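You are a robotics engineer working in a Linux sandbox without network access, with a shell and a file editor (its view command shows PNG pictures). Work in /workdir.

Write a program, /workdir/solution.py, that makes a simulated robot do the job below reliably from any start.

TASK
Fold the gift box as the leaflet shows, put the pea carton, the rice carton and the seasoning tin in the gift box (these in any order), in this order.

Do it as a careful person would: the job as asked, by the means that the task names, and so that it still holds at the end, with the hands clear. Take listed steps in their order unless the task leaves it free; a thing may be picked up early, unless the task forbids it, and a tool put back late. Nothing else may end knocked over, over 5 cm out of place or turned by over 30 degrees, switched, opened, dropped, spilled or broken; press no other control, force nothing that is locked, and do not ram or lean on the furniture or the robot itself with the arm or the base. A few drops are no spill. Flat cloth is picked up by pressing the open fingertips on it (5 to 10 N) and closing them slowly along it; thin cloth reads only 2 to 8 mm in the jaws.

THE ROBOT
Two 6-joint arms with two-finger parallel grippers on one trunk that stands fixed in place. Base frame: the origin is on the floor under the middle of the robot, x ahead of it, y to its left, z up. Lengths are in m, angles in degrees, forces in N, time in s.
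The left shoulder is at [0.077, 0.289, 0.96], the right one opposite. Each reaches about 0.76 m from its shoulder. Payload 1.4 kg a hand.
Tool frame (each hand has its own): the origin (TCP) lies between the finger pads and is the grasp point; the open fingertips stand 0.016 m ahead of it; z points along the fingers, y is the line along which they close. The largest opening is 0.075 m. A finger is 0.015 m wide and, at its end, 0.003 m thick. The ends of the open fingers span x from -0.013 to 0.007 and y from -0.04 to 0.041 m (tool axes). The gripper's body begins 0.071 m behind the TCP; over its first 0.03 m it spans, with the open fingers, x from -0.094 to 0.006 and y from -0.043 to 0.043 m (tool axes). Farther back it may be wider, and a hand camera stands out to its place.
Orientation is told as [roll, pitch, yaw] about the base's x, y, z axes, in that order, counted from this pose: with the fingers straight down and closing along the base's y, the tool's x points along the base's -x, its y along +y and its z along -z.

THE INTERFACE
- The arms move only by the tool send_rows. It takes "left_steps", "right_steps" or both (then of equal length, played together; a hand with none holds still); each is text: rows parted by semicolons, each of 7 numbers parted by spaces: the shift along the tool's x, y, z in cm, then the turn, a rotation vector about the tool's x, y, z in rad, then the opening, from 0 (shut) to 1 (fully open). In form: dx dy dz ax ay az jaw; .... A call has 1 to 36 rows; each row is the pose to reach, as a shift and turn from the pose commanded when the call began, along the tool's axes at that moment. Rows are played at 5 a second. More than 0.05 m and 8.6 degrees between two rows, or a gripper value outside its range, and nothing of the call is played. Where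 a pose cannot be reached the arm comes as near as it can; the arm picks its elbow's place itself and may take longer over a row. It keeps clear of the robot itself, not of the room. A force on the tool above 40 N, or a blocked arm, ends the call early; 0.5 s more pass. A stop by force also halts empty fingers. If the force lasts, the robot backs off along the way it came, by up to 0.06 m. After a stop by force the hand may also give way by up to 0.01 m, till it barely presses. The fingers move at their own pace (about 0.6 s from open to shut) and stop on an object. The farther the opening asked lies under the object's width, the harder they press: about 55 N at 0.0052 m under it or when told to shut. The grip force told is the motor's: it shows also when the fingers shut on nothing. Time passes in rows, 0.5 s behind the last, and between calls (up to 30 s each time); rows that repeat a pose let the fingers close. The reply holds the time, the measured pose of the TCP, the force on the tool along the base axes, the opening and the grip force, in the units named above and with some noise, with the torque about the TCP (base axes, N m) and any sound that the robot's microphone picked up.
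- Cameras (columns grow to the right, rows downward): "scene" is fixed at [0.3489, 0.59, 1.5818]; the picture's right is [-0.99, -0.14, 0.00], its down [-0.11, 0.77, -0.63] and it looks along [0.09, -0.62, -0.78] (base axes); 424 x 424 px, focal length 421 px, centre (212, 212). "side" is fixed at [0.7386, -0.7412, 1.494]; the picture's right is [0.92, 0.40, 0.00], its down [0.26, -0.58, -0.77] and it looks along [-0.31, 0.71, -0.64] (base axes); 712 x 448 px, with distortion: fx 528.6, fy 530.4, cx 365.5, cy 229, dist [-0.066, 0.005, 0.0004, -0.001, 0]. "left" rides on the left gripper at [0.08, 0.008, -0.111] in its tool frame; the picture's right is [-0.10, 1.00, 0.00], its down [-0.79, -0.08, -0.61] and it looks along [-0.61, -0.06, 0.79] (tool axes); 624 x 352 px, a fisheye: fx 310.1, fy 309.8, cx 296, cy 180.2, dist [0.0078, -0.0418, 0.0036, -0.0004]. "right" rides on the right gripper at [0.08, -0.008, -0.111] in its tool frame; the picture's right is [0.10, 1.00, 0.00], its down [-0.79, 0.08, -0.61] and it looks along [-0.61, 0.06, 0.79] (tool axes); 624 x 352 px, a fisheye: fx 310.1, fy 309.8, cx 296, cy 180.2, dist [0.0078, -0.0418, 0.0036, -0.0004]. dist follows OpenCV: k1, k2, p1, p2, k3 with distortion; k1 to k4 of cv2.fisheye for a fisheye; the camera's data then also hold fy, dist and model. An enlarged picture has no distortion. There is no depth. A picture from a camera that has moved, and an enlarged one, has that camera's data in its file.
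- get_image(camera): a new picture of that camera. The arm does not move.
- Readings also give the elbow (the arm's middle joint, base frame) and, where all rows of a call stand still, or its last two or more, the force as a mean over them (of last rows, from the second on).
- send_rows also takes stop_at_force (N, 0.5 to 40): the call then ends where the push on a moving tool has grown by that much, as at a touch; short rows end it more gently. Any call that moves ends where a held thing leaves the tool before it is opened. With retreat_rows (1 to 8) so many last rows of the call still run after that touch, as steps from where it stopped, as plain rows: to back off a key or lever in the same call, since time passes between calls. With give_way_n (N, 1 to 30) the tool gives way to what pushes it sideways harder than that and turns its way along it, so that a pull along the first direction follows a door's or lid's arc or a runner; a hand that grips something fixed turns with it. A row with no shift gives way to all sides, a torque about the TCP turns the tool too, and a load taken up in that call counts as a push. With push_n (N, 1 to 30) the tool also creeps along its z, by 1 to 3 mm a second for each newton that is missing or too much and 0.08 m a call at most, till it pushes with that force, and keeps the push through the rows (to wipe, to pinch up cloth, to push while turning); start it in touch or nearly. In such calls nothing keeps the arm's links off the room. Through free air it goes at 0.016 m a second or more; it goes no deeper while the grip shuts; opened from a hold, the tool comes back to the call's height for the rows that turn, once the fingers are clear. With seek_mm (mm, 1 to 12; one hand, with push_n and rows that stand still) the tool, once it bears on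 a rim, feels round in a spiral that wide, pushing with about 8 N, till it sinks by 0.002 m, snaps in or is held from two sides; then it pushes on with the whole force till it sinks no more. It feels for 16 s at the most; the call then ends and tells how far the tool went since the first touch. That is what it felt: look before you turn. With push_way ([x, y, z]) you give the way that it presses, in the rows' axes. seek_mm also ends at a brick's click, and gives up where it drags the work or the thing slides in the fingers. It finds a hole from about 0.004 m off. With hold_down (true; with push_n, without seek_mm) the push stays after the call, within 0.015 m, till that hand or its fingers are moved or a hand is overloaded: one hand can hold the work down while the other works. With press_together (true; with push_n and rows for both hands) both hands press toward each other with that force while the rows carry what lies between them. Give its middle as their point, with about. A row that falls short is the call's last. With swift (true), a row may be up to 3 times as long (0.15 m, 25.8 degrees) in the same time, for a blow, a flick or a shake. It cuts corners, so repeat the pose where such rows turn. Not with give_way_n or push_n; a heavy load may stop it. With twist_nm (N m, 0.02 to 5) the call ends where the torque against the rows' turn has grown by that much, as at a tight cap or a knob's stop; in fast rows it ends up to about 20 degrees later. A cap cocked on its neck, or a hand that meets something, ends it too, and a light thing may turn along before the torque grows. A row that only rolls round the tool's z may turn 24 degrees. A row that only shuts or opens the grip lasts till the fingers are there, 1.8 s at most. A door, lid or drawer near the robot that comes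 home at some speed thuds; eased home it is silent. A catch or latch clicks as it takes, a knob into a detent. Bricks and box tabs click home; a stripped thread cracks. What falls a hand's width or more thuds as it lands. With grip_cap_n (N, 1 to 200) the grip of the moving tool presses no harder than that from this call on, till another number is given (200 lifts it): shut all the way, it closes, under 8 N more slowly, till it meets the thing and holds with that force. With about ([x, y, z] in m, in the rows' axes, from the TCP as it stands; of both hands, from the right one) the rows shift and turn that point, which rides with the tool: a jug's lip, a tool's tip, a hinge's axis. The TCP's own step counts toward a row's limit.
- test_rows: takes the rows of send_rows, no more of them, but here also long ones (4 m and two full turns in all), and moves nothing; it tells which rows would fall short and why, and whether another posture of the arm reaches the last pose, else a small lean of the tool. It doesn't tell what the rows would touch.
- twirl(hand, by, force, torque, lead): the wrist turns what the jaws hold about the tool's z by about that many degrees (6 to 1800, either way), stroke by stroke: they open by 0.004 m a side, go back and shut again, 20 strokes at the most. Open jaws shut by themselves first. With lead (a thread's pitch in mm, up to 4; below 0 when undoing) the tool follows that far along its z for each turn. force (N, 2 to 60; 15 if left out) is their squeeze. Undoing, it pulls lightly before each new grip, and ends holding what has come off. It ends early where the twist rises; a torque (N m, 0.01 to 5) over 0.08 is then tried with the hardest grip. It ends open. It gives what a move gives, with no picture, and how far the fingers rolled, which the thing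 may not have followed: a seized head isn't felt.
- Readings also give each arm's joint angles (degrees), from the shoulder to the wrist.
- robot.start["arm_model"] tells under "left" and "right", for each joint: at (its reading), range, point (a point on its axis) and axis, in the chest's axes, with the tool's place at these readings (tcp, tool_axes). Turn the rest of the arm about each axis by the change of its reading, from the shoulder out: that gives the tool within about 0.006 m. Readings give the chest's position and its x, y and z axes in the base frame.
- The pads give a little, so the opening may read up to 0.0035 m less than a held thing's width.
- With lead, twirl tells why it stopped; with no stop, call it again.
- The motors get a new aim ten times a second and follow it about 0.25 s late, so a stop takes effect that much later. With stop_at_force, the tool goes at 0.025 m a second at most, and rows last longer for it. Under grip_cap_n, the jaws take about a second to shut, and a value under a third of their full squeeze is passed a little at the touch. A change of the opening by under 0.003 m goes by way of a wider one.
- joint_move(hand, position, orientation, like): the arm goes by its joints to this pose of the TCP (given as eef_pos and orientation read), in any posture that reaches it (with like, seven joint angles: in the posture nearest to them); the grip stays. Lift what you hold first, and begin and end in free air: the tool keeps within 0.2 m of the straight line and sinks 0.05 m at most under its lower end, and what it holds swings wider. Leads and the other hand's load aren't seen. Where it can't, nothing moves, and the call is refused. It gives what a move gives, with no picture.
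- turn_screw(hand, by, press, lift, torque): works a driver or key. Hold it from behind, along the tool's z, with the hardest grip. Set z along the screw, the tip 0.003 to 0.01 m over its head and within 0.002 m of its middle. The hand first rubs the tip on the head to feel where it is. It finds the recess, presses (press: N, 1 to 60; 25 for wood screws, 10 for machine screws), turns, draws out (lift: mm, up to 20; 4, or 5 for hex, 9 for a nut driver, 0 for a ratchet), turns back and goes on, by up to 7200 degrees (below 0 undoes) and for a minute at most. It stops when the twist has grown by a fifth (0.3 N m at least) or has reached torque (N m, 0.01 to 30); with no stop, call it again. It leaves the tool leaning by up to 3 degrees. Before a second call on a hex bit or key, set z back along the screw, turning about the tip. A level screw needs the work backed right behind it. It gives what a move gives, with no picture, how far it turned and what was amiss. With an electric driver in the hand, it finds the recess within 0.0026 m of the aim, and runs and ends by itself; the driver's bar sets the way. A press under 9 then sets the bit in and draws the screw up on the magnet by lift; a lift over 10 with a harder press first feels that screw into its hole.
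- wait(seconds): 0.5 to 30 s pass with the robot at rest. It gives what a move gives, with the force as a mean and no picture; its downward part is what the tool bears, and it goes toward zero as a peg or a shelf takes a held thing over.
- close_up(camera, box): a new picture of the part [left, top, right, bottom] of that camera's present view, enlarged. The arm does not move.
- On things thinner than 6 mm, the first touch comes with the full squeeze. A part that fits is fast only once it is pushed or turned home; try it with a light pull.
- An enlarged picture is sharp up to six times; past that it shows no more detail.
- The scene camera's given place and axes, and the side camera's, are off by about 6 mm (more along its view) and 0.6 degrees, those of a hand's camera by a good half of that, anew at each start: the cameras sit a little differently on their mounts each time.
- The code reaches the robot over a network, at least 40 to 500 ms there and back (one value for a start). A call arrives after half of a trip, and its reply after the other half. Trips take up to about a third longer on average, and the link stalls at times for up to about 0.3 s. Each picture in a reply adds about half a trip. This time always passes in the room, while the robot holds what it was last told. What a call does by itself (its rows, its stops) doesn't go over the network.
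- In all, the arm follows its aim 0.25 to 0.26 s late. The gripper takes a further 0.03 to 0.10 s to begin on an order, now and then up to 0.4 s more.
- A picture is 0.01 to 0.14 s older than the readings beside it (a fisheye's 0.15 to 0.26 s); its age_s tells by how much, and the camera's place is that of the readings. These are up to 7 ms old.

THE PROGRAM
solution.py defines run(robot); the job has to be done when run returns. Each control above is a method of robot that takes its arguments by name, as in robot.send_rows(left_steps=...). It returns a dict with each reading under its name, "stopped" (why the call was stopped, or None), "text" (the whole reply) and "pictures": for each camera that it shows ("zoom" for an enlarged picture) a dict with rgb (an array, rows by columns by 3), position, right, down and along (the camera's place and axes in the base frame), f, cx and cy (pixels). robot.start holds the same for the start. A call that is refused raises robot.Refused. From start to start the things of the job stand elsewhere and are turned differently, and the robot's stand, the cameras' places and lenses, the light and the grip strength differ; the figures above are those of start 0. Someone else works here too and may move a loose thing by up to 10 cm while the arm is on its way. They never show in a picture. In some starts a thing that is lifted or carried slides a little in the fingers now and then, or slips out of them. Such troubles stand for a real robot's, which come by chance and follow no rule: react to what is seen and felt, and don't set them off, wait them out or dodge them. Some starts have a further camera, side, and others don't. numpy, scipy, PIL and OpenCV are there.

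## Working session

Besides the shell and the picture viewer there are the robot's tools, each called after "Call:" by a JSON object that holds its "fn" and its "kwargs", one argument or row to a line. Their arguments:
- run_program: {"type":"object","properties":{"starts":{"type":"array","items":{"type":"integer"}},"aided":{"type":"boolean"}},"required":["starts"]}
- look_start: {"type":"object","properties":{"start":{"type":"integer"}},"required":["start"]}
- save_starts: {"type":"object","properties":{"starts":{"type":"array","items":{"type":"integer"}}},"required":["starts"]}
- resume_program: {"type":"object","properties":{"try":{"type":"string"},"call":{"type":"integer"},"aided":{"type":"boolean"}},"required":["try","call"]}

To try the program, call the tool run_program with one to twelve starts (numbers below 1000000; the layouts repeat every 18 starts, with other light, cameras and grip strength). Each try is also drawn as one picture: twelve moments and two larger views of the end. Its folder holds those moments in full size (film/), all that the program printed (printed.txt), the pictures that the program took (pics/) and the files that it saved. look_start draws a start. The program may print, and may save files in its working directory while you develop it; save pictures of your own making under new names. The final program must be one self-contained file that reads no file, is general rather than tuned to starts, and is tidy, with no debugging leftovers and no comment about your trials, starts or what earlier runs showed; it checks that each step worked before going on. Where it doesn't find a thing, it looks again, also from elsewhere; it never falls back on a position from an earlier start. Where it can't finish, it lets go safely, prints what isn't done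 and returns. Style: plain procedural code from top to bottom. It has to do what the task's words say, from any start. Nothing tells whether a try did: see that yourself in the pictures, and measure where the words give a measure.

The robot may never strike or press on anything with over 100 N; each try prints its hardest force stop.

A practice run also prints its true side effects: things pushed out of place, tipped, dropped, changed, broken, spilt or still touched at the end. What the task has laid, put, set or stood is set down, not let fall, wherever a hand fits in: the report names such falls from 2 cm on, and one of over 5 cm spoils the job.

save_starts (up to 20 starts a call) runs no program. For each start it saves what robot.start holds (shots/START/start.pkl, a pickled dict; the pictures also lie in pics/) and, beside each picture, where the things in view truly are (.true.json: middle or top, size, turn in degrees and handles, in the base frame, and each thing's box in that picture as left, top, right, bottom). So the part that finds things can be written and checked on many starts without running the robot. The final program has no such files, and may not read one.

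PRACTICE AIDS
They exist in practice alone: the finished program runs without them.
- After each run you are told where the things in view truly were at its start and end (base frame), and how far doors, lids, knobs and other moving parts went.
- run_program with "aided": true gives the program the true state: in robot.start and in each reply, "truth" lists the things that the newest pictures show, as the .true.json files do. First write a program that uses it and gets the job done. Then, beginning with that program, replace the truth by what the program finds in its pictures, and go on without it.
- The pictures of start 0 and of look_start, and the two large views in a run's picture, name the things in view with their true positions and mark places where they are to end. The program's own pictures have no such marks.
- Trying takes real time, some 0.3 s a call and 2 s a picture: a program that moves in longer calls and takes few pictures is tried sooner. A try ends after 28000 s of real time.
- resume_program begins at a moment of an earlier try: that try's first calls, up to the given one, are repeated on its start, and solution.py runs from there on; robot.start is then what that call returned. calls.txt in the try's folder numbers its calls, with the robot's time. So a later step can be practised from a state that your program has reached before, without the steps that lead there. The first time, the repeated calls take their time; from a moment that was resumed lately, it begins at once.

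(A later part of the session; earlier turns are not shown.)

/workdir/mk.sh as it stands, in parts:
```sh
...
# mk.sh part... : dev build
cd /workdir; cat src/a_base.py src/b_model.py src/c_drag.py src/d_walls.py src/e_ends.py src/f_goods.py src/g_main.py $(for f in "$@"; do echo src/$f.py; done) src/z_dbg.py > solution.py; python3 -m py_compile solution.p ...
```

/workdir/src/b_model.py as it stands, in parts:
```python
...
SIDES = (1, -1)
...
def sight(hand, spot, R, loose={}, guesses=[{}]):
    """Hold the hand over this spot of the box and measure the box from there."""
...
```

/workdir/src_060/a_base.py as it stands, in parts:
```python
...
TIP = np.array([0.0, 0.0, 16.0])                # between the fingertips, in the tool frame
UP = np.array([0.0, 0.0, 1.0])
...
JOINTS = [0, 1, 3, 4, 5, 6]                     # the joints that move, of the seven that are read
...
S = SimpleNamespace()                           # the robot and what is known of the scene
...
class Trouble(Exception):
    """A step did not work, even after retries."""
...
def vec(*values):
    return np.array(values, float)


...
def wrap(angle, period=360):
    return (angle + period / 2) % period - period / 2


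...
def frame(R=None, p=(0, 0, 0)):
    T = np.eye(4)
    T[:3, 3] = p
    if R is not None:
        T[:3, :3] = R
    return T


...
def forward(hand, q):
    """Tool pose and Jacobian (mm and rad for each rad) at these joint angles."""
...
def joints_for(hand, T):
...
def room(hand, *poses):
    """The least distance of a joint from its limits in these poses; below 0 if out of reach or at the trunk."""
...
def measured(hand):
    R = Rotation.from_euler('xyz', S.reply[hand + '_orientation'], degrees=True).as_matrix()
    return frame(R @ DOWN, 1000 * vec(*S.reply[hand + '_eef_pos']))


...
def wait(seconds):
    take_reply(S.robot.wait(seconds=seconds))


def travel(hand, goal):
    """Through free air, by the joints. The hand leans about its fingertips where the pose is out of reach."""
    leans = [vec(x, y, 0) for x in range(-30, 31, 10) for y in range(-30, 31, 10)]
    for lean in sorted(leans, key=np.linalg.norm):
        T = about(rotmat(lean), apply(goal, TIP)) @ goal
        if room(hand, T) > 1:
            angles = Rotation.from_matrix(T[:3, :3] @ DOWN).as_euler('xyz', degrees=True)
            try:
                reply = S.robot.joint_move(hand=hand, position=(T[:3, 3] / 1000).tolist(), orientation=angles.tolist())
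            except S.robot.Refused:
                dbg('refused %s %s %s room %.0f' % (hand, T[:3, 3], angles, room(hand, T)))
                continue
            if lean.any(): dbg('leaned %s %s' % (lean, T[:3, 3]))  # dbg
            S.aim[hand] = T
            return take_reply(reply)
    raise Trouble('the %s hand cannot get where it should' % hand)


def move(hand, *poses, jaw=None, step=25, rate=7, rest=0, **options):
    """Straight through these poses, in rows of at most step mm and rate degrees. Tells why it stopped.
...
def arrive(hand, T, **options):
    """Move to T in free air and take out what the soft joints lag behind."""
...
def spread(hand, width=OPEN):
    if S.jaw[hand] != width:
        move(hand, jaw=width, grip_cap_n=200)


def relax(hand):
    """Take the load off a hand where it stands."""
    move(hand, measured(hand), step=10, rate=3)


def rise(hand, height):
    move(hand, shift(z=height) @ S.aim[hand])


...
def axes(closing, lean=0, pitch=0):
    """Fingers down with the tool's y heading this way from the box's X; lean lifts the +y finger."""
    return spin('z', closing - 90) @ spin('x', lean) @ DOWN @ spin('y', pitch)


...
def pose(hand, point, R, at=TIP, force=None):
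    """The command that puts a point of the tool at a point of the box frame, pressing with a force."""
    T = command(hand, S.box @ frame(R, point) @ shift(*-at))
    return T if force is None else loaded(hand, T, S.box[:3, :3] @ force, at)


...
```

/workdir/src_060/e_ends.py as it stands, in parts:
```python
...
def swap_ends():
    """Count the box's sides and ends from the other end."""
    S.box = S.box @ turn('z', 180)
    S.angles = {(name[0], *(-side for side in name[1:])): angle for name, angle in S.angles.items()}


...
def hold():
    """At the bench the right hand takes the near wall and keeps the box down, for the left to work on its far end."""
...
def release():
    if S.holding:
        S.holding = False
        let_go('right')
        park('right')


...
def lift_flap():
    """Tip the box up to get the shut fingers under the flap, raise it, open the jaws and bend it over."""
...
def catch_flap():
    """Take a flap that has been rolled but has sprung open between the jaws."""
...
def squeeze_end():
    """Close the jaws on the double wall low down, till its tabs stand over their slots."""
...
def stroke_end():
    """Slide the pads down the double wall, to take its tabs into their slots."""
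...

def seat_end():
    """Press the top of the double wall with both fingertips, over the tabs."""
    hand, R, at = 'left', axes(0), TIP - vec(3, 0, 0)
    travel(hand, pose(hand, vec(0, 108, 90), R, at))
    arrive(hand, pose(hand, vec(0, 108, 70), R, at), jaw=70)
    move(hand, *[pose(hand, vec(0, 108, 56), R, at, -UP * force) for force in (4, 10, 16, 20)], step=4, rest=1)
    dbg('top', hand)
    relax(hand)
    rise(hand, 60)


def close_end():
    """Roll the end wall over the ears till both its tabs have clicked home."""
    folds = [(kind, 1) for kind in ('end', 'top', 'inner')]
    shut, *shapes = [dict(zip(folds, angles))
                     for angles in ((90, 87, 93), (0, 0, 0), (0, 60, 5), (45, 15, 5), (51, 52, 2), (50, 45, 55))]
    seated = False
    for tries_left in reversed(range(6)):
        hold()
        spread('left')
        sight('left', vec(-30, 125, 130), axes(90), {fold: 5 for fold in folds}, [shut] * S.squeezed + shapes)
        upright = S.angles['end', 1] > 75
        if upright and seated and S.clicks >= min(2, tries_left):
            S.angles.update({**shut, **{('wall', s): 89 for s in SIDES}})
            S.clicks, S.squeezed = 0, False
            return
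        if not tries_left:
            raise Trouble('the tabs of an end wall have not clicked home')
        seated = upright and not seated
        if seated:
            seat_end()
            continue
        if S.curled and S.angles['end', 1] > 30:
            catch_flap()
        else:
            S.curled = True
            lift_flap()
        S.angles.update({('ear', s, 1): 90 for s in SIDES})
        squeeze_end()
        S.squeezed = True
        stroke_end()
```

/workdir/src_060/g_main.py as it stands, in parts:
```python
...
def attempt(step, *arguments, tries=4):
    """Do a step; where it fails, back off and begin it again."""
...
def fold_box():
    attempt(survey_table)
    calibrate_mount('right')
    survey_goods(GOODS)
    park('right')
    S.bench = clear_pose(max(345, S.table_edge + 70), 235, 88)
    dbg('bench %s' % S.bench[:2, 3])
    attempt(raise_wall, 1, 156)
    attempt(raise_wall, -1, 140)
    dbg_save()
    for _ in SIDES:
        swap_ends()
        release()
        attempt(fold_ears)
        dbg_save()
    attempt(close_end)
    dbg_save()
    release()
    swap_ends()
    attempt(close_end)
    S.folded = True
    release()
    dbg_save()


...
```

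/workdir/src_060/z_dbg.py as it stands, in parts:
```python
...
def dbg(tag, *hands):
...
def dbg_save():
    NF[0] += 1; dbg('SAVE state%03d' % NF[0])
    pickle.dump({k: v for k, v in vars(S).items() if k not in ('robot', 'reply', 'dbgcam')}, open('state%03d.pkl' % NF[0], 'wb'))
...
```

Call:
{"fn": "resume_program", "kwargs": {
  "try": "060_start50",
  "call": 434,
  "aided": true
}}

```text
start 50: the program ran to its end; ended at 648 s after 4 calls; force stops 0; side effects: gift tin is still touched; picture: runs/061_start50/film.png
truly, at the start (base frame, m): gift box middle [0.41, 0.142, 0.741], turned -94.0 degrees; pea carton middle [0.53, -0.313, 0.772], turned -153.0 degrees; gift box inside top [0.414, 0.142, 0.743], turned -94.0 degrees; rice carton middle [0.492, -0.238, 0.772], turned -153.0 degrees; seasoning tin middle [0.615, -0.223, 0.772], turned 117.0 degrees; gift box front wall middle [0.314, 0.149, 0.741], turned to 0.0 degrees (shut 90.0, open 0.0); gift box right front ear middle [0.306, 0.008, 0.741], turned to 0.0 degrees (shut 90.0, open 0.0); gift box right outer wall middle [0.401, 0.003, 0.741], turned to 0.0 degrees (shut 90.0, open 0.0); gift box right wall top middle [0.399, -0.027, 0.741], turned to 0.0 degrees (shut 90.0, open 0.0); gift box left front ear middle [0.325, 0.289, 0.741], turned to 0.0 degrees (shut 90.0, open 0.0); gift box right inner wall middle [0.397, -0.056, 0.741], turned to 0.0 degrees (shut 90.0, open 0.0); gift box left outer wall middle [0.419, 0.282, 0.741], turned to 0.0 degrees (shut 90.0, open 0.0); gift box back wall middle [0.505, 0.136, 0.741], turned to 0.0 degrees (shut 90.0, open 0.0); gift box right back ear middle [0.495, -0.004, 0.741], turned to 0.0 degrees (shut 90.0, open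 0.0); gift box left wall top middle [0.421, 0.312, 0.741], turned to 0.0 degrees (shut 90.0, open 0.0); gift box left inner wall middle [0.423, 0.341, 0.741], turned to 0.0 degrees (shut 90.0, open 0.0)
truly, at the end (base frame, m): gift box middle [0.347, 0.078, 0.741], turned 144.0 degrees; pea carton middle [0.399, 0.042, 0.765], turned -126.0 degrees; gift box inside top [0.345, 0.075, 0.743], turned 144.0 degrees; rice carton middle [0.311, 0.108, 0.765], turned -126.0 degrees; seasoning tin middle [0.386, 0.0, 0.846], turned -114.0 degrees; gift box left wall top middle [0.436, 0.013, 0.795], turned to 86.4 degrees (shut 90.0, open 0.0); gift box left back ear middle [0.413, -0.019, 0.768], turned to 89.6 degrees (shut 90.0, open 0.0); gift box left inner wall middle [0.433, 0.015, 0.769], turned to 92.8 degrees (shut 90.0, open 0.0); gift box left outer wall middle [0.439, 0.011, 0.768], turned to 89.5 degrees (shut 90.0, open 0.0); gift box back wall middle [0.306, 0.021, 0.768], turned to 87.4 degrees (shut 90.0, open 0.0); gift box left front ear middle [0.458, 0.043, 0.766], turned to 89.6 degrees (shut 90.0, open 0.0); gift box front wall middle [0.388, 0.133, 0.768], turned to 91.4 degrees (shut 90.0, open 0.0); gift box right wall top middle [0.258, 0.143, 0.795], turned to 88.0 degrees (shut 90.0, open 0.0); gift box right back ear middle [0.235, 0.111, 0.768], turned to 89.6 degrees (shut 90.0, open 0.0); gift box right inner wall middle [0.261, 0.141, 0.769], turned to 91.3 degrees (shut 90.0, open 0.0); gift box right outer wall middle [0.256, 0.145, 0.768], turned to 89.5 degrees (shut 90.0, open 0.0)
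truly, parts that move: gift box front wall turns from 90 (shut) to 0 (open) degrees: 0 at the start, 0 to 136.4 on the way, 91.4 at the end; gift box right front ear turns from 90 (shut) to 0 (open) degrees: 0 at the start, -2.5 to 152.8 on the way, 89.6 at the end; gift box right outer wall turns from 90 (shut) to 0 (open) degrees: 0 at the start, -0.2 to 90.7 on the way, 89.5 at the end; gift box right wall top turns from 90 (shut) to 0 (open) degrees: 0 at the start, 0 to 98.8 on the way, 88 at the end; gift box left front ear turns from 90 (shut) to 0 (open) degrees: 0 at the start, -2.5 to 160.1 on the way, 89.6 at the end; gift box right inner wall turns from 90 (shut) to 0 (open) degrees: 0 at the start, 0 to 110.7 on the way, 91.3 at the end; gift box left outer wall turns from 90 (shut) to 0 (open) degrees: 0 at the start, 0 to 90.8 on the way, 89.5 at the end; gift box back wall turns from 90 (shut) to 0 (open) degrees: 0 at the start, -0.1 to 159.5 on the way, 87.4 at the end
[0.613, -0.2213, 0.8544] [-1.4, -19.8, 13.8] [8.4, 73.8, 0.0, 15.9, 70.5, 89.6, -5.1]
[[-148.0, 173.0], [-88.0, 118.0], [0.0, 0.0], [2.0, 175.0], [-88.0, 88.0], [2.0, 178.0], [-118.0, 118.0]]
REF it found no way there; nothing moved
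REF it found no way there; nothing moved
ok [42.3, 28.4, 0.0, 95.2, 37.7, 76.8, -100.4]
```

```bash
cd /workdir && cat > solution.py <<'E'
import numpy as np
from scipy.spatial.transform import Rotation as Ro
def run(robot):
    r = robot.wait(seconds=0.5)
    D = np.diag([-1., 1, -1])
    def rows(r, p, o):
        R0 = Ro.from_euler('xyz', r['right_orientation'], degrees=True).as_matrix() @ D
        R1 = Ro.from_euler('xyz', o, degrees=True).as_matrix() @ D
        return ' '.join('%.4f' % v for v in (*(R0.T @ (np.array(p) - r['right_eef_pos']) * 100), *Ro.from_matrix(R0.T @ R1).as_rotvec(), 0))
    goals = (([.4152, .0168, .8791], [1.9, -19.5, 140.9]), ([.4126, .0168, .8796], [-4.6, -11.7, 142.7]))
    for p, o in goals:
        print('TEST', robot.test_rows(right_steps=rows(r, p, o))['text'][:600])
    r = robot.joint_move(hand='right', position=[.5, -.1, .88], orientation=[0, -19, 77])
    print('half', r['right_joint angles'])
    for p, o in goals:
        try:
            r = robot.joint_move(hand='right', position=p, orientation=o)
            print('ok', r['right_joint angles'])
        except robot.Refused as e:
            print('REF', e)
E
```

```text
(no output)
```

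Call:
{"fn": "resume_program", "kwargs": {
  "try": "060_start50",
  "call": 434,
  "aided": true
}}

```text
start 50: the program ran to its end; ended at 649 s after 6 calls; force stops 0; side effects: gift tin is still touched; picture: runs/062_start50/film.png
truly, at the start (base frame, m): gift box middle [0.41, 0.142, 0.741], turned -94.0 degrees; pea carton middle [0.53, -0.313, 0.772], turned -153.0 degrees; gift box inside top [0.414, 0.142, 0.743], turned -94.0 degrees; rice carton middle [0.492, -0.238, 0.772], turned -153.0 degrees; seasoning tin middle [0.615, -0.223, 0.772], turned 117.0 degrees; gift box front wall middle [0.314, 0.149, 0.741], turned to 0.0 degrees (shut 90.0, open 0.0); gift box right front ear middle [0.306, 0.008, 0.741], turned to 0.0 degrees (shut 90.0, open 0.0); gift box right outer wall middle [0.401, 0.003, 0.741], turned to 0.0 degrees (shut 90.0, open 0.0); gift box right wall top middle [0.399, -0.027, 0.741], turned to 0.0 degrees (shut 90.0, open 0.0); gift box left front ear middle [0.325, 0.289, 0.741], turned to 0.0 degrees (shut 90.0, open 0.0); gift box right inner wall middle [0.397, -0.056, 0.741], turned to 0.0 degrees (shut 90.0, open 0.0); gift box left outer wall middle [0.419, 0.282, 0.741], turned to 0.0 degrees (shut 90.0, open 0.0); gift box back wall middle [0.505, 0.136, 0.741], turned to 0.0 degrees (shut 90.0, open 0.0); gift box right back ear middle [0.495, -0.004, 0.741], turned to 0.0 degrees (shut 90.0, open 0.0); gift box left wall top middle [0.421, 0.312, 0.741], turned to 0.0 degrees (shut 90.0, open 0.0); gift box left inner wall middle [0.423, 0.341, 0.741], turned to 0.0 degrees (shut 90.0, open 0.0)
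truly, at the end (base frame, m): gift box middle [0.347, 0.078, 0.741], turned 144.0 degrees; pea carton middle [0.399, 0.042, 0.765], turned -126.0 degrees; gift box inside top [0.345, 0.075, 0.743], turned 144.0 degrees; rice carton middle [0.311, 0.108, 0.765], turned -126.0 degrees; seasoning tin middle [0.41, 0.023, 0.868], turned -116.0 degrees; gift box left wall top middle [0.436, 0.013, 0.795], turned to 86.4 degrees (shut 90.0, open 0.0); gift box left inner wall middle [0.433, 0.015, 0.769], turned to 92.8 degrees (shut 90.0, open 0.0); gift box left outer wall middle [0.439, 0.011, 0.768], turned to 89.5 degrees (shut 90.0, open 0.0); gift box back wall middle [0.306, 0.021, 0.768], turned to 87.4 degrees (shut 90.0, open 0.0); gift box front wall middle [0.388, 0.133, 0.768], turned to 91.4 degrees (shut 90.0, open 0.0); gift box right wall top middle [0.258, 0.143, 0.795], turned to 88.0 degrees (shut 90.0, open 0.0); gift box right inner wall middle [0.261, 0.141, 0.769], turned to 91.3 degrees (shut 90.0, open 0.0); gift box right outer wall middle [0.256, 0.145, 0.768], turned to 89.5 degrees (shut 90.0, open 0.0); leaflet middle [0.706, 0.181, 0.873], turned -105.0 degrees; maple board middle [0.554, -0.254, 0.745], turned 117.0 degrees
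truly, parts that move: gift box front wall turns from 90 (shut) to 0 (open) degrees: 0 at the start, 0 to 91.4 on the way, 91.4 at the end; gift box right front ear turns from 90 (shut) to 0 (open) degrees: 0 at the start, 0 to 0 on the way, 0 at the end; gift box right outer wall turns from 90 (shut) to 0 (open) degrees: 0 at the start, 0 to 89.5 on the way, 89.5 at the end; gift box right wall top turns from 90 (shut) to 0 (open) degrees: 0 at the start, 0 to 88 on the way, 88 at the end; gift box left front ear turns from 90 (shut) to 0 (open) degrees: 0 at the start, 0 to 0 on the way, 0 at the end; gift box right inner wall turns from 90 (shut) to 0 (open) degrees: 0 at the start, 0 to 91.3 on the way, 91.3 at the end; gift box left outer wall turns from 90 (shut) to 0 (open) degrees: 0 at the start, 0 to 89.5 on the way, 89.5 at the end; gift box back wall turns from 90 (shut) to 0 (open) degrees: 0 at the start, 0 to 87.4 on the way, 87.4 at the end
TEST every row is in reach
TEST every row is in reach
half [23.2, 46.0, 0.0, 62.6, 59.0, 75.1, -51.6]
ok [40.4, 56.0, 0.0, 44.0, 85.7, 71.4, -101.9]
ok [42.6, 45.4, 0.0, 64.0, 68.6, 77.4, -99.3]
```

```bash
cd /workdir && grep -c "refused" runs/05[2-9]_*/log.txt runs/060_*/log.txt | grep -v ":0"; grep -h "refused" runs/05[2-9]_*/log.txt | cut -c1-120 | head -30
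python3 - <<'E'
p='src/a_base.py'; s=open(p).read()
s=s.replace('''def travel(hand, goal):
    """Through free air, by the joints. The hand leans about its fingertips where the pose is out of reach."""
''','''def halfway(hand, T):
    q = (vec(*S.reply[hand + '_joint angles'])[JOINTS] + wrap(joints_for(hand, T))) / 2
    return frame(forward(hand, q)[0][:3, :3], (measured(hand)[:3, 3] + T[:3, 3]) / 2)


def travel(hand, goal, may_split=True):
    """Through free air, by the joints. The hand leans about its fingertips where the pose is out of reach."""
''')
s=s.replace('''room(hand, T)))
                continue
''','''room(hand, T)))
                if may_split:
                    travel(hand, halfway(hand, T), False)
                    return travel(hand, goal, False)
                continue
''')
open(p,'w').write(s)

p='src/e_ends.py'; s=open(p).read()
i=s.index('def seat_end():')
s=s[:i]+'''def seat_end():
    """Press the top of the double wall with both fingertips, over the tabs."""
    hand, R, at = 'left', axes(0), TIP - vec(3, 0, 0)
    travel(hand, pose(hand, vec(0, 108, 90), R, at))
    arrive(hand, pose(hand, vec(0, 108, 70), R, at), jaw=70)
    move(hand, *[pose(hand, vec(0, 108, 56), R, at, -UP * force) for force in (4, 10, 16, 20)], step=4, rest=1)
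    dbg('top', hand)
    relax(hand)
    rise(hand, 60)


def look_at_end():
    """Measure the far end. Tells whether its outer wall stands."""
    folds = [(kind, 1) for kind in ('end', 'top', 'inner')]
    shapes = [(90, 87, 93)] * S.squeezed + [(0, 0, 0), (0, 60, 5), (45, 15, 5), (51, 52, 2), (50, 45, 55)]
    spread('left')
    sight('left', vec(-30, 125, 130), axes(90), dict.fromkeys(folds, 5), [dict(zip(folds, shape)) for shape in shapes])
    return S.angles['end', 1] > 75


def roll_end():
    """Raise the end wall and bring its inner wall over the ears and down to the floor."""
    if S.curled and S.angles['end', 1] > 30:
        catch_flap()
    else:
        S.curled = True
        lift_flap()
    S.angles.update({('ear', s, 1): 90 for s in SIDES})
    squeeze_end()
    S.squeezed = True
    stroke_end()


def close_end():
    """Work at the far end till both its tabs have clicked home and it stands by itself."""
    pressed = False
    for tries_left in reversed(range(4)):
        hold()
        if not look_at_end() or pressed:
            roll_end()
            if not look_at_end():
                continue
        release()       # a held wall would keep its ear up against the top strip
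        seat_end()
        pressed = True
        if look_at_end() and S.clicks >= min(2, tries_left):
            S.angles.update({('end', 1): 90, ('top', 1): 87, ('inner', 1): 93, ('wall', 1): 89, ('wall', -1): 89})
            S.clicks, S.squeezed = 0, False
            return
    raise Trouble('the tabs of an end wall have not clicked home')
'''
open(p,'w').write(s)
E
grep -n "curled" src/*.py; ./mk.sh
```

```text
runs/052_start25/log.txt:3
runs/059_start46/log.txt:7
runs/060_start50/log.txt:8
 647 refused right [410.7  67.3 881.7] [ -2.3   9.9 -63.7] room 9
 647 refused right [408.   67.3 881.8] [  6.7   5.4 -62.5] room 14
 647 refused right [410.7  64.6 881.1] [  2.4  18.9 -62.6] room 19
 778 refused right [473.6  55.6 890. ] [ -2.6  20.9 147.3] room 8
 778 refused right [471.   55.6 888.9] [ -8.8  29.2 144.6] room 22
 778 refused right [473.6  52.9 890.2] [-11.3  15.2 144.6] room 19
 778 refused right [471.1  58.  888.2] [  1.   34.6 149. ] room 6
 778 refused right [471.   53.  889.1] [-17.7  23.2 141.6] room 21
 778 refused right [476.2  52.9 890.9] [ -5.6   7.  146.5] room 6
 778 refused right [468.8  55.6 887.3] [-16.   37.1 140.7] room 22
src/b_model.py:362:    S.holding = S.curled = S.squeezed = S.folded = False
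src/e_ends.py:223:        S.curled = width > 7
src/e_ends.py:273:    if S.curled and S.angles['end', 1] > 30:
src/e_ends.py:276:        S.curled = True
```

```bash
cd /workdir && python3 - <<'E'
p='src/g_main.py'; s=open(p).read()
s=s.replace('''    attempt(close_end)
    dbg_save()
    release()
    swap_ends()
    attempt(close_end)
    S.folded = True
    release()
''','''    attempt(close_end)
    dbg_save()
    swap_ends()
    attempt(close_end)
    S.folded = True
''')
open(p,'w').write(s)
E
./mk.sh
```

```text
(no output)
```

Call:
{"fn": "run_program", "kwargs": {
  "starts": [54,48,50,46,55,56],
  "aided": true
}}

```text
start 54: the program ran to its end; ended at 733 s after 467 calls; force stops 3, the hardest at 40 N; side effects: none; picture: runs/063_start54/film.png
truly, at the start (base frame, m): gift box middle [0.394, 0.171, 0.741], turned 131.0 degrees; pea carton middle [0.487, -0.29, 0.772], turned -124.0 degrees; gift box inside top [0.391, 0.169, 0.743], turned 131.0 degrees; rice carton middle [0.418, -0.243, 0.772], turned -124.0 degrees; seasoning tin middle [0.518, -0.17, 0.772], turned 146.0 degrees; gift box back wall middle [0.322, 0.109, 0.741], turned to 0.0 degrees (shut 90.0, open 0.0); gift box right back ear middle [0.231, 0.215, 0.741], turned to 0.0 degrees (shut 90.0, open 0.0); maple board middle [0.479, -0.226, 0.745], turned 146.0 degrees; gift box right outer wall middle [0.302, 0.277, 0.741], turned to 0.0 degrees (shut 90.0, open 0.0); gift box left back ear middle [0.416, 0.003, 0.741], turned to 0.0 degrees (shut 90.0, open 0.0); gift box right wall top middle [0.283, 0.299, 0.741], turned to 0.0 degrees (shut 90.0, open 0.0); gift box left outer wall middle [0.486, 0.066, 0.741], turned to 0.0 degrees (shut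 90.0, open 0.0); gift box front wall middle [0.466, 0.234, 0.741], turned to 0.0 degrees (shut 90.0, open 0.0); gift box right inner wall middle [0.263, 0.322, 0.741], turned to 0.0 degrees (shut 90.0, open 0.0); gift box left wall top middle [0.506, 0.044, 0.741], turned to 0.0 degrees (shut 90.0, open 0.0); gift box right front ear middle [0.373, 0.339, 0.741], turned to 0.0 degrees (shut 90.0, open 0.0)
truly, at the end (base frame, m): gift box middle [0.349, 0.069, 0.741], turned 143.0 degrees; pea carton middle [0.398, 0.03, 0.765], turned -126.0 degrees; gift box inside top [0.347, 0.065, 0.743], turned 143.0 degrees; rice carton middle [0.31, 0.096, 0.765], turned -127.0 degrees; seasoning tin middle [0.35, 0.07, 0.765], turned 1.0 degrees; maple board middle [0.479, -0.226, 0.745], turned 146.0 degrees; gift box right front ear middle [0.283, 0.164, 0.766], turned to 89.6 degrees (shut 90.0, open 0.0); gift box left back ear middle [0.414, -0.029, 0.769], turned to 89.6 degrees (shut 90.0, open 0.0); gift box right wall top middle [0.26, 0.134, 0.795], turned to 88.0 degrees (shut 90.0, open 0.0); gift box right outer wall middle [0.258, 0.136, 0.768], turned to 89.5 degrees (shut 90.0, open 0.0); gift box right inner wall middle [0.263, 0.132, 0.769], turned to 91.2 degrees (shut 90.0, open 0.0); gift box left wall top middle [0.438, 0.003, 0.795], turned to 88.4 degrees (shut 90.0, open 0.0); gift box back wall middle [0.307, 0.012, 0.768], turned to 86.0 degrees (shut 90.0, open 0.0); gift box front wall middle [0.39, 0.124, 0.768], turned to 91.3 degrees (shut 90.0, open 0.0); gift box left outer wall middle [0.44, 0.001, 0.768], turned to 89.5 degrees (shut 90.0, open 0.0); gift box left inner wall middle [0.434, 0.005, 0.769], turned to 90.8 degrees (shut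 90.0, open 0.0)
truly, parts that move: gift box back wall turns from 90 (shut) to 0 (open) degrees: 0 at the start, 0 to 153.6 on the way, 86 at the end; gift box right back ear turns from 90 (shut) to 0 (open) degrees: 0 at the start, -47.8 to 149 on the way, 89.6 at the end; gift box right outer wall turns from 90 (shut) to 0 (open) degrees: 0 at the start, 0 to 90.5 on the way, 89.5 at the end; gift box left back ear turns from 90 (shut) to 0 (open) degrees: 0 at the start, -48.4 to 153.9 on the way, 89.6 at the end; gift box right wall top turns from 90 (shut) to 0 (open) degrees: 0 at the start, -0.2 to 99.2 on the way, 88 at the end; gift box left outer wall turns from 90 (shut) to 0 (open) degrees: 0 at the start, 0 to 90.6 on the way, 89.5 at the end; gift box front wall turns from 90 (shut) to 0 (open) degrees: 0 at the start, 0 to 140.5 on the way, 91.3 at the end; gift box right inner wall turns from 90 (shut) to 0 (open) degrees: 0 at the start, 0 to 110.8 on the way, 91.2 at the end

start 48: the program ran to its end; ended at 1535 s after 849 calls; force stops 1, the hardest at 40 N; side effects: none; picture: runs/063_start48/film.png
truly, at the start (base frame, m): gift box middle [0.493, 0.263, 0.741], turned -70.0 degrees; pea carton middle [0.513, -0.199, 0.772], turned -61.0 degrees; gift box inside top [0.497, 0.265, 0.743], turned -70.0 degrees; rice carton middle [0.44, -0.24, 0.772], turned -61.0 degrees; seasoning tin middle [0.42, -0.118, 0.772], turned -151.0 degrees; gift box front wall middle [0.403, 0.231, 0.741], turned to 0.0 degrees (shut 90.0, open 0.0); gift box right front ear middle [0.451, 0.099, 0.741], turned to 0.0 degrees (shut 90.0, open 0.0); gift box right outer wall middle [0.54, 0.131, 0.741], turned to 0.0 degrees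 (shut 90.0, open 0.0); gift box left front ear middle [0.357, 0.364, 0.741], turned to 0.0 degrees (shut 90.0, open 0.0); gift box right wall top middle [0.55, 0.103, 0.741], turned to 0.0 degrees (shut 90.0, open 0.0); gift box right inner wall middle [0.56, 0.076, 0.741], turned to 0.0 degrees (shut 90.0, open 0.0); gift box left outer wall middle [0.446, 0.395, 0.741], turned to 0.0 degrees (shut 90.0, open 0.0); gift box left wall top middle [0.436, 0.423, 0.741], turned to 0.0 degrees (shut 90.0, open 0.0); maple board middle [0.453, -0.178, 0.745], turned -151.0 degrees; gift box back wall middle [0.583, 0.295, 0.741], turned to 0.0 degrees (shut 90.0, open 0.0); gift box right back ear middle [0.629, 0.163, 0.741], turned to 0.0 degrees (shut 90.0, open 0.0)
truly, at the end (base frame, m): gift box middle [0.334, 0.245, 0.741], turned 85.0 degrees; pea carton middle [0.513, -0.199, 0.772], turned -61.0 degrees; gift box inside top [0.33, 0.245, 0.743], turned 85.0 degrees; rice carton middle [0.44, -0.24, 0.772], turned -61.0 degrees; seasoning tin middle [0.42, -0.118, 0.772], turned -151.0 degrees; gift box right inner wall middle [0.344, 0.366, 0.798], turned to 73.7 degrees (shut 90.0, open 0.0); gift box right wall top middle [0.346, 0.391, 0.787], turned to 35.9 degrees (shut 90.0, open 0.0); gift box right back ear middle [0.301, 0.359, 0.771], turned to 87.7 degrees (shut 90.0, open 0.0); gift box right outer wall middle [0.345, 0.375, 0.762], turned to 51.5 degrees (shut 90.0, open 0.0); gift box right front ear middle [0.385, 0.355, 0.77], turned to 82.5 degrees (shut 90.0, open 0.0); gift box back wall middle [0.262, 0.251, 0.768], turned to 82.1 degrees (shut 90.0, open 0.0); maple board middle [0.453, -0.178, 0.745], turned -151.0 degrees; gift box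 front wall middle [0.406, 0.239, 0.768], turned to 83.8 degrees (shut 90.0, open 0.0); gift box left back ear middle [0.283, 0.138, 0.771], turned to 88.2 degrees (shut 90.0, open 0.0); gift box left front ear middle [0.366, 0.13, 0.77], turned to 85.3 degrees (shut 90.0, open 0.0); gift box left outer wall middle [0.323, 0.106, 0.742], turned to 0.5 degrees (shut 90.0, open 0.0)
truly, parts that move: gift box front wall turns from 90 (shut) to 0 (open) degrees: 0 at the start, -0.1 to 147.6 on the way, 83.8 at the end; gift box right front ear turns from 90 (shut) to 0 (open) degrees: 0 at the start, -26.6 to 131.8 on the way, 82.5 at the end; gift box right outer wall turns from 90 (shut) to 0 (open) degrees: 0 at the start, -0.1 to 90.9 on the way, 51.5 at the end; gift box left front ear turns from 90 (shut) to 0 (open) degrees: 0 at the start, -26.6 to 149.3 on the way, 85.3 at the end; gift box right wall top turns from 90 (shut) to 0 (open) degrees: 0 at the start, 0 to 64.3 on the way, 35.9 at the end; gift box right inner wall turns from 90 (shut) to 0 (open) degrees: 0 at the start, 0 to 125.3 on the way, 73.7 at the end; gift box left outer wall turns from 90 (shut) to 0 (open) degrees: 0 at the start, -1.7 to 7.1 on the way, 0.5 at the end; gift box left wall top turns from 90 (shut) to 0 (open) degrees: 0 at the start, -0.2 to 2.4 on the way, 0.8 at the end
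Stopped: the tabs of an end wall have not clicked home. Not done: the folding of the box, the pea carton, the rice carton, the seasoning tin.

start 50: the program ran to its end; ended at 735 s after 508 calls; force stops 0; side effects: none; picture: runs/063_start50/film.png
truly, at the start (base frame, m): gift box middle [0.41, 0.142, 0.741], turned -94.0 degrees; pea carton middle [0.53, -0.313, 0.772], turned -153.0 degrees; gift box inside top [0.414, 0.142, 0.743], turned -94.0 degrees; rice carton middle [0.492, -0.238, 0.772], turned -153.0 degrees; seasoning tin middle [0.615, -0.223, 0.772], turned 117.0 degrees; gift box front wall middle [0.314, 0.149, 0.741], turned to 0.0 degrees (shut 90.0, open 0.0); gift box right front ear middle [0.306, 0.008, 0.741], turned to 0.0 degrees (shut 90.0, open 0.0); gift box right outer wall middle [0.401, 0.003, 0.741], turned to 0.0 degrees (shut 90.0, open 0.0); gift box right wall top middle [0.399, -0.027, 0.741], turned to 0.0 degrees (shut 90.0, open 0.0); gift box left front ear middle [0.325, 0.289, 0.741], turned to 0.0 degrees (shut 90.0, open 0.0); gift box right inner wall middle [0.397, -0.056, 0.741], turned to 0.0 degrees (shut 90.0, open 0.0); gift box left outer wall middle [0.419, 0.282, 0.741], turned to 0.0 degrees (shut 90.0, open 0.0); gift box back wall middle [0.505, 0.136, 0.741], turned to 0.0 degrees (shut 90.0, open 0.0); gift box right back ear middle [0.495, -0.004, 0.741], turned to 0.0 degrees (shut 90.0, open 0.0); gift box left wall top middle [0.421, 0.312, 0.741], turned to 0.0 degrees (shut 90.0, open 0.0); gift box left inner wall middle [0.423, 0.341, 0.741], turned to 0.0 degrees (shut 90.0, open 0.0)
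truly, at the end (base frame, m): gift box middle [0.348, 0.078, 0.741], turned 144.0 degrees; pea carton middle [0.4, 0.041, 0.765], turned -126.0 degrees; gift box inside top [0.345, 0.075, 0.743], turned 144.0 degrees; rice carton middle [0.31, 0.11, 0.765], turned -126.0 degrees; seasoning tin middle [0.346, 0.077, 0.765], turned 78.0 degrees; maple board middle [0.554, -0.254, 0.745], turned 117.0 degrees; gift box right front ear middle [0.281, 0.173, 0.766], turned to 89.6 degrees (shut 90.0, open 0.0); gift box right wall top middle [0.258, 0.143, 0.795], turned to 89.0 degrees (shut 90.0, open 0.0); gift box right outer wall middle [0.256, 0.144, 0.768], turned to 89.5 degrees (shut 90.0, open 0.0); gift box right inner wall middle [0.261, 0.14, 0.769], turned to 90.2 degrees (shut 90.0, open 0.0); gift box left back ear middle [0.414, -0.019, 0.768], turned to 89.6 degrees (shut 90.0, open 0.0); gift box front wall middle [0.388, 0.133, 0.768], turned to 91.4 degrees (shut 90.0, open 0.0); gift box left wall top middle [0.437, 0.013, 0.795], turned to 88.8 degrees (shut 90.0, open 0.0); gift box back wall middle [0.306, 0.021, 0.768], turned to 87.7 degrees (shut 90.0, open 0.0); gift box right back ear middle [0.235, 0.111, 0.768], turned to 89.6 degrees (shut 90.0, open 0.0); gift box left outer wall middle [0.439, 0.011, 0.768], turned to 89.5 degrees (shut 90.0, open 0.0)
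truly, parts that move: gift box front wall turns from 90 (shut) to 0 (open) degrees: 0 at the start, 0 to 136.7 on the way, 91.4 at the end; gift box right front ear turns from 90 (shut) to 0 (open) degrees: 0 at the start, -2.8 to 155.2 on the way, 89.6 at the end; gift box right outer wall turns from 90 (shut) to 0 (open) degrees: 0 at the start, -0.2 to 90.6 on the way, 89.5 at the end; gift box right wall top turns from 90 (shut) to 0 (open) degrees: 0 at the start, 0 to 99.2 on the way, 89 at the end; gift box left front ear turns from 90 (shut) to 0 (open) degrees: 0 at the start, -2.8 to 160.9 on the way, 89.6 at the end; gift box right inner wall turns from 90 (shut) to 0 (open) degrees: 0 at the start, 0 to 109.1 on the way, 90.2 at the end; gift box left outer wall turns from 90 (shut) to 0 (open) degrees: 0 at the start, 0 to 90.8 on the way, 89.5 at the end; gift box back wall turns from 90 (shut) to 0 (open) degrees: 0 at the start, -0.2 to 160 on the way, 87.7 at the end

start 46: the program ran to its end; ended at 809 s after 423 calls; force stops 0; side effects: none; picture: runs/063_start46/film.png
truly, at the start (base frame, m): gift box middle [0.432, 0.185, 0.741], turned -105.0 degrees; pea carton middle [0.536, -0.172, 0.772], turned -31.0 degrees; gift box inside top [0.436, 0.184, 0.743], turned -105.0 degrees; rice carton middle [0.492, -0.244, 0.772], turned -31.0 degrees; seasoning tin middle [0.415, -0.148, 0.772], turned -121.0 degrees; gift box right front ear middle [0.304, 0.074, 0.741], turned to 0.0 degrees (shut 90.0, open 0.0); gift box front wall middle [0.34, 0.21, 0.741], turned to 0.0 degrees (shut 90.0, open 0.0); gift box right outer wall middle [0.396, 0.05, 0.741], turned to 0.0 degrees (shut 90.0, open 0.0); gift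 box right wall top middle [0.388, 0.021, 0.741], turned to 0.0 degrees (shut 90.0, open 0.0); gift box right inner wall middle [0.38, -0.007, 0.741], turned to 0.0 degrees (shut 90.0, open 0.0); gift box right back ear middle [0.487, 0.025, 0.741], turned to 0.0 degrees (shut 90.0, open 0.0); gift box back wall middle [0.524, 0.16, 0.741], turned to 0.0 degrees (shut 90.0, open 0.0); gift box left front ear middle [0.377, 0.346, 0.741], turned to 0.0 degrees (shut 90.0, open 0.0); gift box left outer wall middle [0.468, 0.321, 0.741], turned to 0.0 degrees (shut 90.0, open 0.0); gift box left wall top middle [0.476, 0.349, 0.741], turned to 0.0 degrees (shut 90.0, open 0.0); gift box left back ear middle [0.56, 0.297, 0.741], turned to 0.0 degrees (shut 90.0, open 0.0)
truly, at the end (base frame, m): gift box middle [0.41, 0.086, 0.741], turned 149.0 degrees; pea carton middle [0.461, 0.046, 0.765], turned 59.0 degrees; gift box inside top [0.408, 0.082, 0.743], turned 149.0 degrees; rice carton middle [0.363, 0.116, 0.765], turned 59.0 degrees; seasoning tin middle [0.421, 0.089, 0.765], turned -76.0 degrees; maple board middle [0.473, -0.183, 0.745], turned -121.0 degrees; gift box right front ear middle [0.334, 0.175, 0.767], turned to 89.6 degrees (shut 90.0, open 0.0); gift box right wall top middle [0.315, 0.142, 0.795], turned to 88.9 degrees (shut 90.0, open 0.0); gift box right outer wall middle [0.312, 0.144, 0.768], turned to 89.5 degrees (shut 90.0, open 0.0); gift box right inner wall middle [0.318, 0.14, 0.769], turned to 90.4 degrees (shut 90.0, open 0.0); gift box front wall middle [0.445, 0.145, 0.768], turned to 90.4 degrees (shut 90.0, open 0.0); gift box right back ear middle [0.296, 0.109, 0.767], turned to 89.6 degrees (shut 90.0, open 0.0); gift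 box back wall middle [0.375, 0.027, 0.768], turned to 90.5 degrees (shut 90.0, open 0.0); gift box left back ear middle [0.485, -0.003, 0.767], turned to 89.6 degrees (shut 90.0, open 0.0); gift box left wall top middle [0.504, 0.03, 0.795], turned to 86.9 degrees (shut 90.0, open 0.0); gift box left inner wall middle [0.501, 0.032, 0.769], turned to 92.3 degrees (shut 90.0, open 0.0)
truly, parts that move: gift box right front ear turns from 90 (shut) to 0 (open) degrees: 0 at the start, -10.2 to 149 on the way, 89.6 at the end; gift box front wall turns from 90 (shut) to 0 (open) degrees: 0 at the start, 0 to 141.2 on the way, 90.4 at the end; gift box right outer wall turns from 90 (shut) to 0 (open) degrees: 0 at the start, -1.9 to 90.6 on the way, 89.5 at the end; gift box right wall top turns from 90 (shut) to 0 (open) degrees: 0 at the start, 0 to 99.7 on the way, 88.9 at the end; gift box right inner wall turns from 90 (shut) to 0 (open) degrees: 0 at the start, 0 to 110.8 on the way, 90.4 at the end; gift box right back ear turns from 90 (shut) to 0 (open) degrees: 0 at the start, -48.7 to 146.3 on the way, 89.6 at the end; gift box back wall turns from 90 (shut) to 0 (open) degrees: 0 at the start, 0 to 153.6 on the way, 90.5 at the end; gift box left front ear turns from 90 (shut) to 0 (open) degrees: 0 at the start, -10.2 to 150 on the way, 89.6 at the end

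start 55: the program ran to its end; ended at 748 s after 429 calls; force stops 0; side effects: none; picture: runs/063_start55/film.png
truly, at the start (base frame, m): gift box middle [0.365, 0.141, 0.741], turned -52.0 degrees; pea carton middle [0.45, -0.229, 0.772], turned 82.0 degrees; gift box inside top [0.368, 0.144, 0.743], turned -52.0 degrees; rice carton middle [0.533, -0.24, 0.772], turned 82.0 degrees; seasoning tin middle [0.475, -0.349, 0.772], turned -8.0 degrees; gift box front wall middle [0.289, 0.083, 0.741], turned to 0.0 degrees (shut 90.0, open 0.0); gift box left front ear middle [0.204, 0.195, 0.741], turned to 0.0 degrees (shut 90.0, open 0.0); gift box right front ear middle [0.376, -0.028, 0.741], turned to 0.0 degrees (shut 90.0, open 0.0); gift box left outer wall middle [0.28, 0.252, 0.741], turned to 0.0 degrees (shut 90.0, open 0.0); gift box right outer wall middle [0.45, 0.03, 0.741], turned to 0.0 degrees (shut 90.0, open 0.0); gift box left wall top middle [0.261, 0.276, 0.741], turned to 0.0 degrees (shut 90.0, open 0.0); gift box right wall top middle [0.469, 0.006, 0.741], turned to 0.0 degrees (shut 90.0, open 0.0); gift box back wall middle [0.441, 0.199, 0.741], turned to 0.0 degrees (shut 90.0, open 0.0); gift box left inner wall middle [0.243, 0.299, 0.741], turned to 0.0 degrees (shut 90.0, open 0.0); gift box right inner wall middle [0.487, -0.017, 0.741], turned to 0.0 degrees (shut 90.0, open 0.0); gift box left back ear middle [0.354, 0.31, 0.741], turned to 0.0 degrees (shut 90.0, open 0.0)
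truly, at the end (base frame, m): gift box middle [0.347, 0.074, 0.741], turned -34.0 degrees; pea carton middle [0.401, 0.041, 0.765], turned 55.0 degrees; gift box inside top [0.349, 0.077, 0.743], turned -34.0 degrees; rice carton middle [0.306, 0.112, 0.765], turned 57.0 degrees; seasoning tin middle [0.356, 0.069, 0.765], turned -133.0 degrees; maple board middle [0.485, -0.282, 0.745], turned -8.0 degrees; gift box left back ear middle [0.277, 0.167, 0.767], turned to 89.6 degrees (shut 90.0, open 0.0); gift box left wall top middle [0.256, 0.135, 0.795], turned to 87.5 degrees (shut 90.0, open 0.0); gift box right front ear middle [0.417, -0.02, 0.767], turned to 89.6 degrees (shut 90.0, open 0.0); gift box left outer wall middle [0.253, 0.137, 0.768], turned to 89.5 degrees (shut 90.0, open 0.0); gift box back wall middle [0.385, 0.131, 0.768], turned to 90.3 degrees (shut 90.0, open 0.0); gift box left inner wall middle [0.259, 0.133, 0.769], turned to 91.8 degrees (shut 90.0, open 0.0); gift box front wall middle [0.308, 0.016, 0.768], turned to 89.9 degrees (shut 90.0, open 0.0); gift box right wall top middle [0.438, 0.012, 0.795], turned to 87.9 degrees (shut 90.0, open 0.0); gift box right outer wall middle [0.441, 0.01, 0.768], turned to 89.5 degrees (shut 90.0, open 0.0); gift box right inner wall middle [0.435, 0.014, 0.769], turned to 91.3 degrees (shut 90.0, open 0.0)
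truly, parts that move: gift box front wall turns from 90 (shut) to 0 (open) degrees: 0 at the start, 0 to 152 on the way, 89.9 at the end; gift box left front ear turns from 90 (shut) to 0 (open) degrees: 0 at the start, -42.1 to 146.1 on the way, 89.6 at the end; gift box right front ear turns from 90 (shut) to 0 (open) degrees: 0 at the start, -50.7 to 154.5 on the way, 89.6 at the end; gift box left outer wall turns from 90 (shut) to 0 (open) degrees: 0 at the start, -0.1 to 90.5 on the way, 89.5 at the end; gift box right outer wall turns from 90 (shut) to 0 (open) degrees: 0 at the start, -0.1 to 90.5 on the way, 89.5 at the end; gift box left wall top turns from 90 (shut) to 0 (open) degrees: 0 at the start, -0.2 to 99.7 on the way, 87.5 at the end; gift box right wall top turns from 90 (shut) to 0 (open) degrees: 0 at the start, 0 to 99.5 on the way, 87.9 at the end; gift box back wall turns from 90 (shut) to 0 (open) degrees: 0 at the start, 0 to 138 on the way, 90.3 at the end

start 56: the program ran to its end; ended at 734 s after 434 calls; force stops 0; side effects: none; picture: runs/063_start56/film.png
truly, at the start (base frame, m): gift box middle [0.415, 0.25, 0.741], turned 74.0 degrees; pea carton middle [0.499, -0.177, 0.772], turned -56.0 degrees; gift box inside top [0.411, 0.251, 0.743], turned 74.0 degrees; rice carton middle [0.429, -0.224, 0.772], turned -56.0 degrees; seasoning tin middle [0.399, -0.104, 0.772], turned -146.0 degrees; gift box left back ear middle [0.285, 0.141, 0.741], turned to 0.0 degrees (shut 90.0, open 0.0); gift box back wall middle [0.323, 0.276, 0.741], turned to 0.0 degrees (shut 90.0, open 0.0); gift box left outer wall middle [0.376, 0.115, 0.741], turned to 0.0 degrees (shut 90.0, open 0.0); gift box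 left wall top middle [0.368, 0.086, 0.741], turned to 0.0 degrees (shut 90.0, open 0.0); gift box left inner wall middle [0.36, 0.058, 0.741], turned to 0.0 degrees (shut 90.0, open 0.0); gift box left front ear middle [0.466, 0.088, 0.741], turned to 0.0 degrees (shut 90.0, open 0.0); gift box front wall middle [0.507, 0.223, 0.741], turned to 0.0 degrees (shut 90.0, open 0.0); gift box right back ear middle [0.364, 0.411, 0.741], turned to 0.0 degrees (shut 90.0, open 0.0); maple board middle [0.437, -0.161, 0.745], turned -146.0 degrees; gift box right outer wall middle [0.454, 0.384, 0.741], turned to 0.0 degrees (shut 90.0, open 0.0); gift box right wall top middle [0.462, 0.413, 0.741], turned to 0.0 degrees (shut 90.0, open 0.0)
truly, at the end (base frame, m): gift box middle [0.345, 0.128, 0.741], turned -39.0 degrees; pea carton middle [0.39, 0.089, 0.765], turned 52.0 degrees; gift box inside top [0.348, 0.131, 0.743], turned -39.0 degrees; rice carton middle [0.297, 0.166, 0.765], turned 51.0 degrees; seasoning tin middle [0.345, 0.136, 0.765], turned -130.0 degrees; maple board middle [0.437, -0.161, 0.745], turned -146.0 degrees; gift box left back ear middle [0.283, 0.227, 0.767], turned to 89.6 degrees (shut 90.0, open 0.0); gift box left wall top middle [0.259, 0.197, 0.795], turned to 87.9 degrees (shut 90.0, open 0.0); gift box left outer wall middle [0.257, 0.199, 0.768], turned to 89.5 degrees (shut 90.0, open 0.0); gift box left inner wall middle [0.262, 0.195, 0.769], turned to 91.4 degrees (shut 90.0, open 0.0); gift box back wall middle [0.389, 0.183, 0.768], turned to 89.1 degrees (shut 90.0, open 0.0); gift box left front ear middle [0.236, 0.168, 0.766], turned to 89.6 degrees (shut 90.0, open 0.0); gift box right front ear middle [0.408, 0.03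, 0.766], turned to 89.6 degrees (shut 90.0, open 0.0); gift box front wall middle [0.303, 0.075, 0.768], turned to 91.4 degrees (shut 90.0, open 0.0); gift box right back ear middle [0.456, 0.09, 0.767], turned to 89.6 degrees (shut 90.0, open 0.0); gift box right wall top middle [0.432, 0.06, 0.795], turned to 88.2 degrees (shut 90.0, open 0.0)
truly, parts that move: gift box left back ear turns from 90 (shut) to 0 (open) degrees: 0 at the start, -6.3 to 158.8 on the way, 89.6 at the end; gift box back wall turns from 90 (shut) to 0 (open) degrees: 0 at the start, 0 to 139 on the way, 89.1 at the end; gift box left outer wall turns from 90 (shut) to 0 (open) degrees: 0 at the start, 0 to 90.5 on the way, 89.5 at the end; gift box left wall top turns from 90 (shut) to 0 (open) degrees: 0 at the start, -0.1 to 99 on the way, 87.9 at the end; gift box left inner wall turns from 90 (shut) to 0 (open) degrees: 0 at the start, 0 to 109.9 on the way, 91.4 at the end; gift box left front ear turns from 90 (shut) to 0 (open) degrees: 0 at the start, -52.1 to 146.8 on the way, 89.6 at the end; gift box front wall turns from 90 (shut) to 0 (open) degrees: 0 at the start, 0 to 154.5 on the way, 91.4 at the end; gift box right back ear turns from 90 (shut) to 0 (open) degrees: 0 at the start, -6.3 to 154.4 on the way, 89.6 at the end
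```

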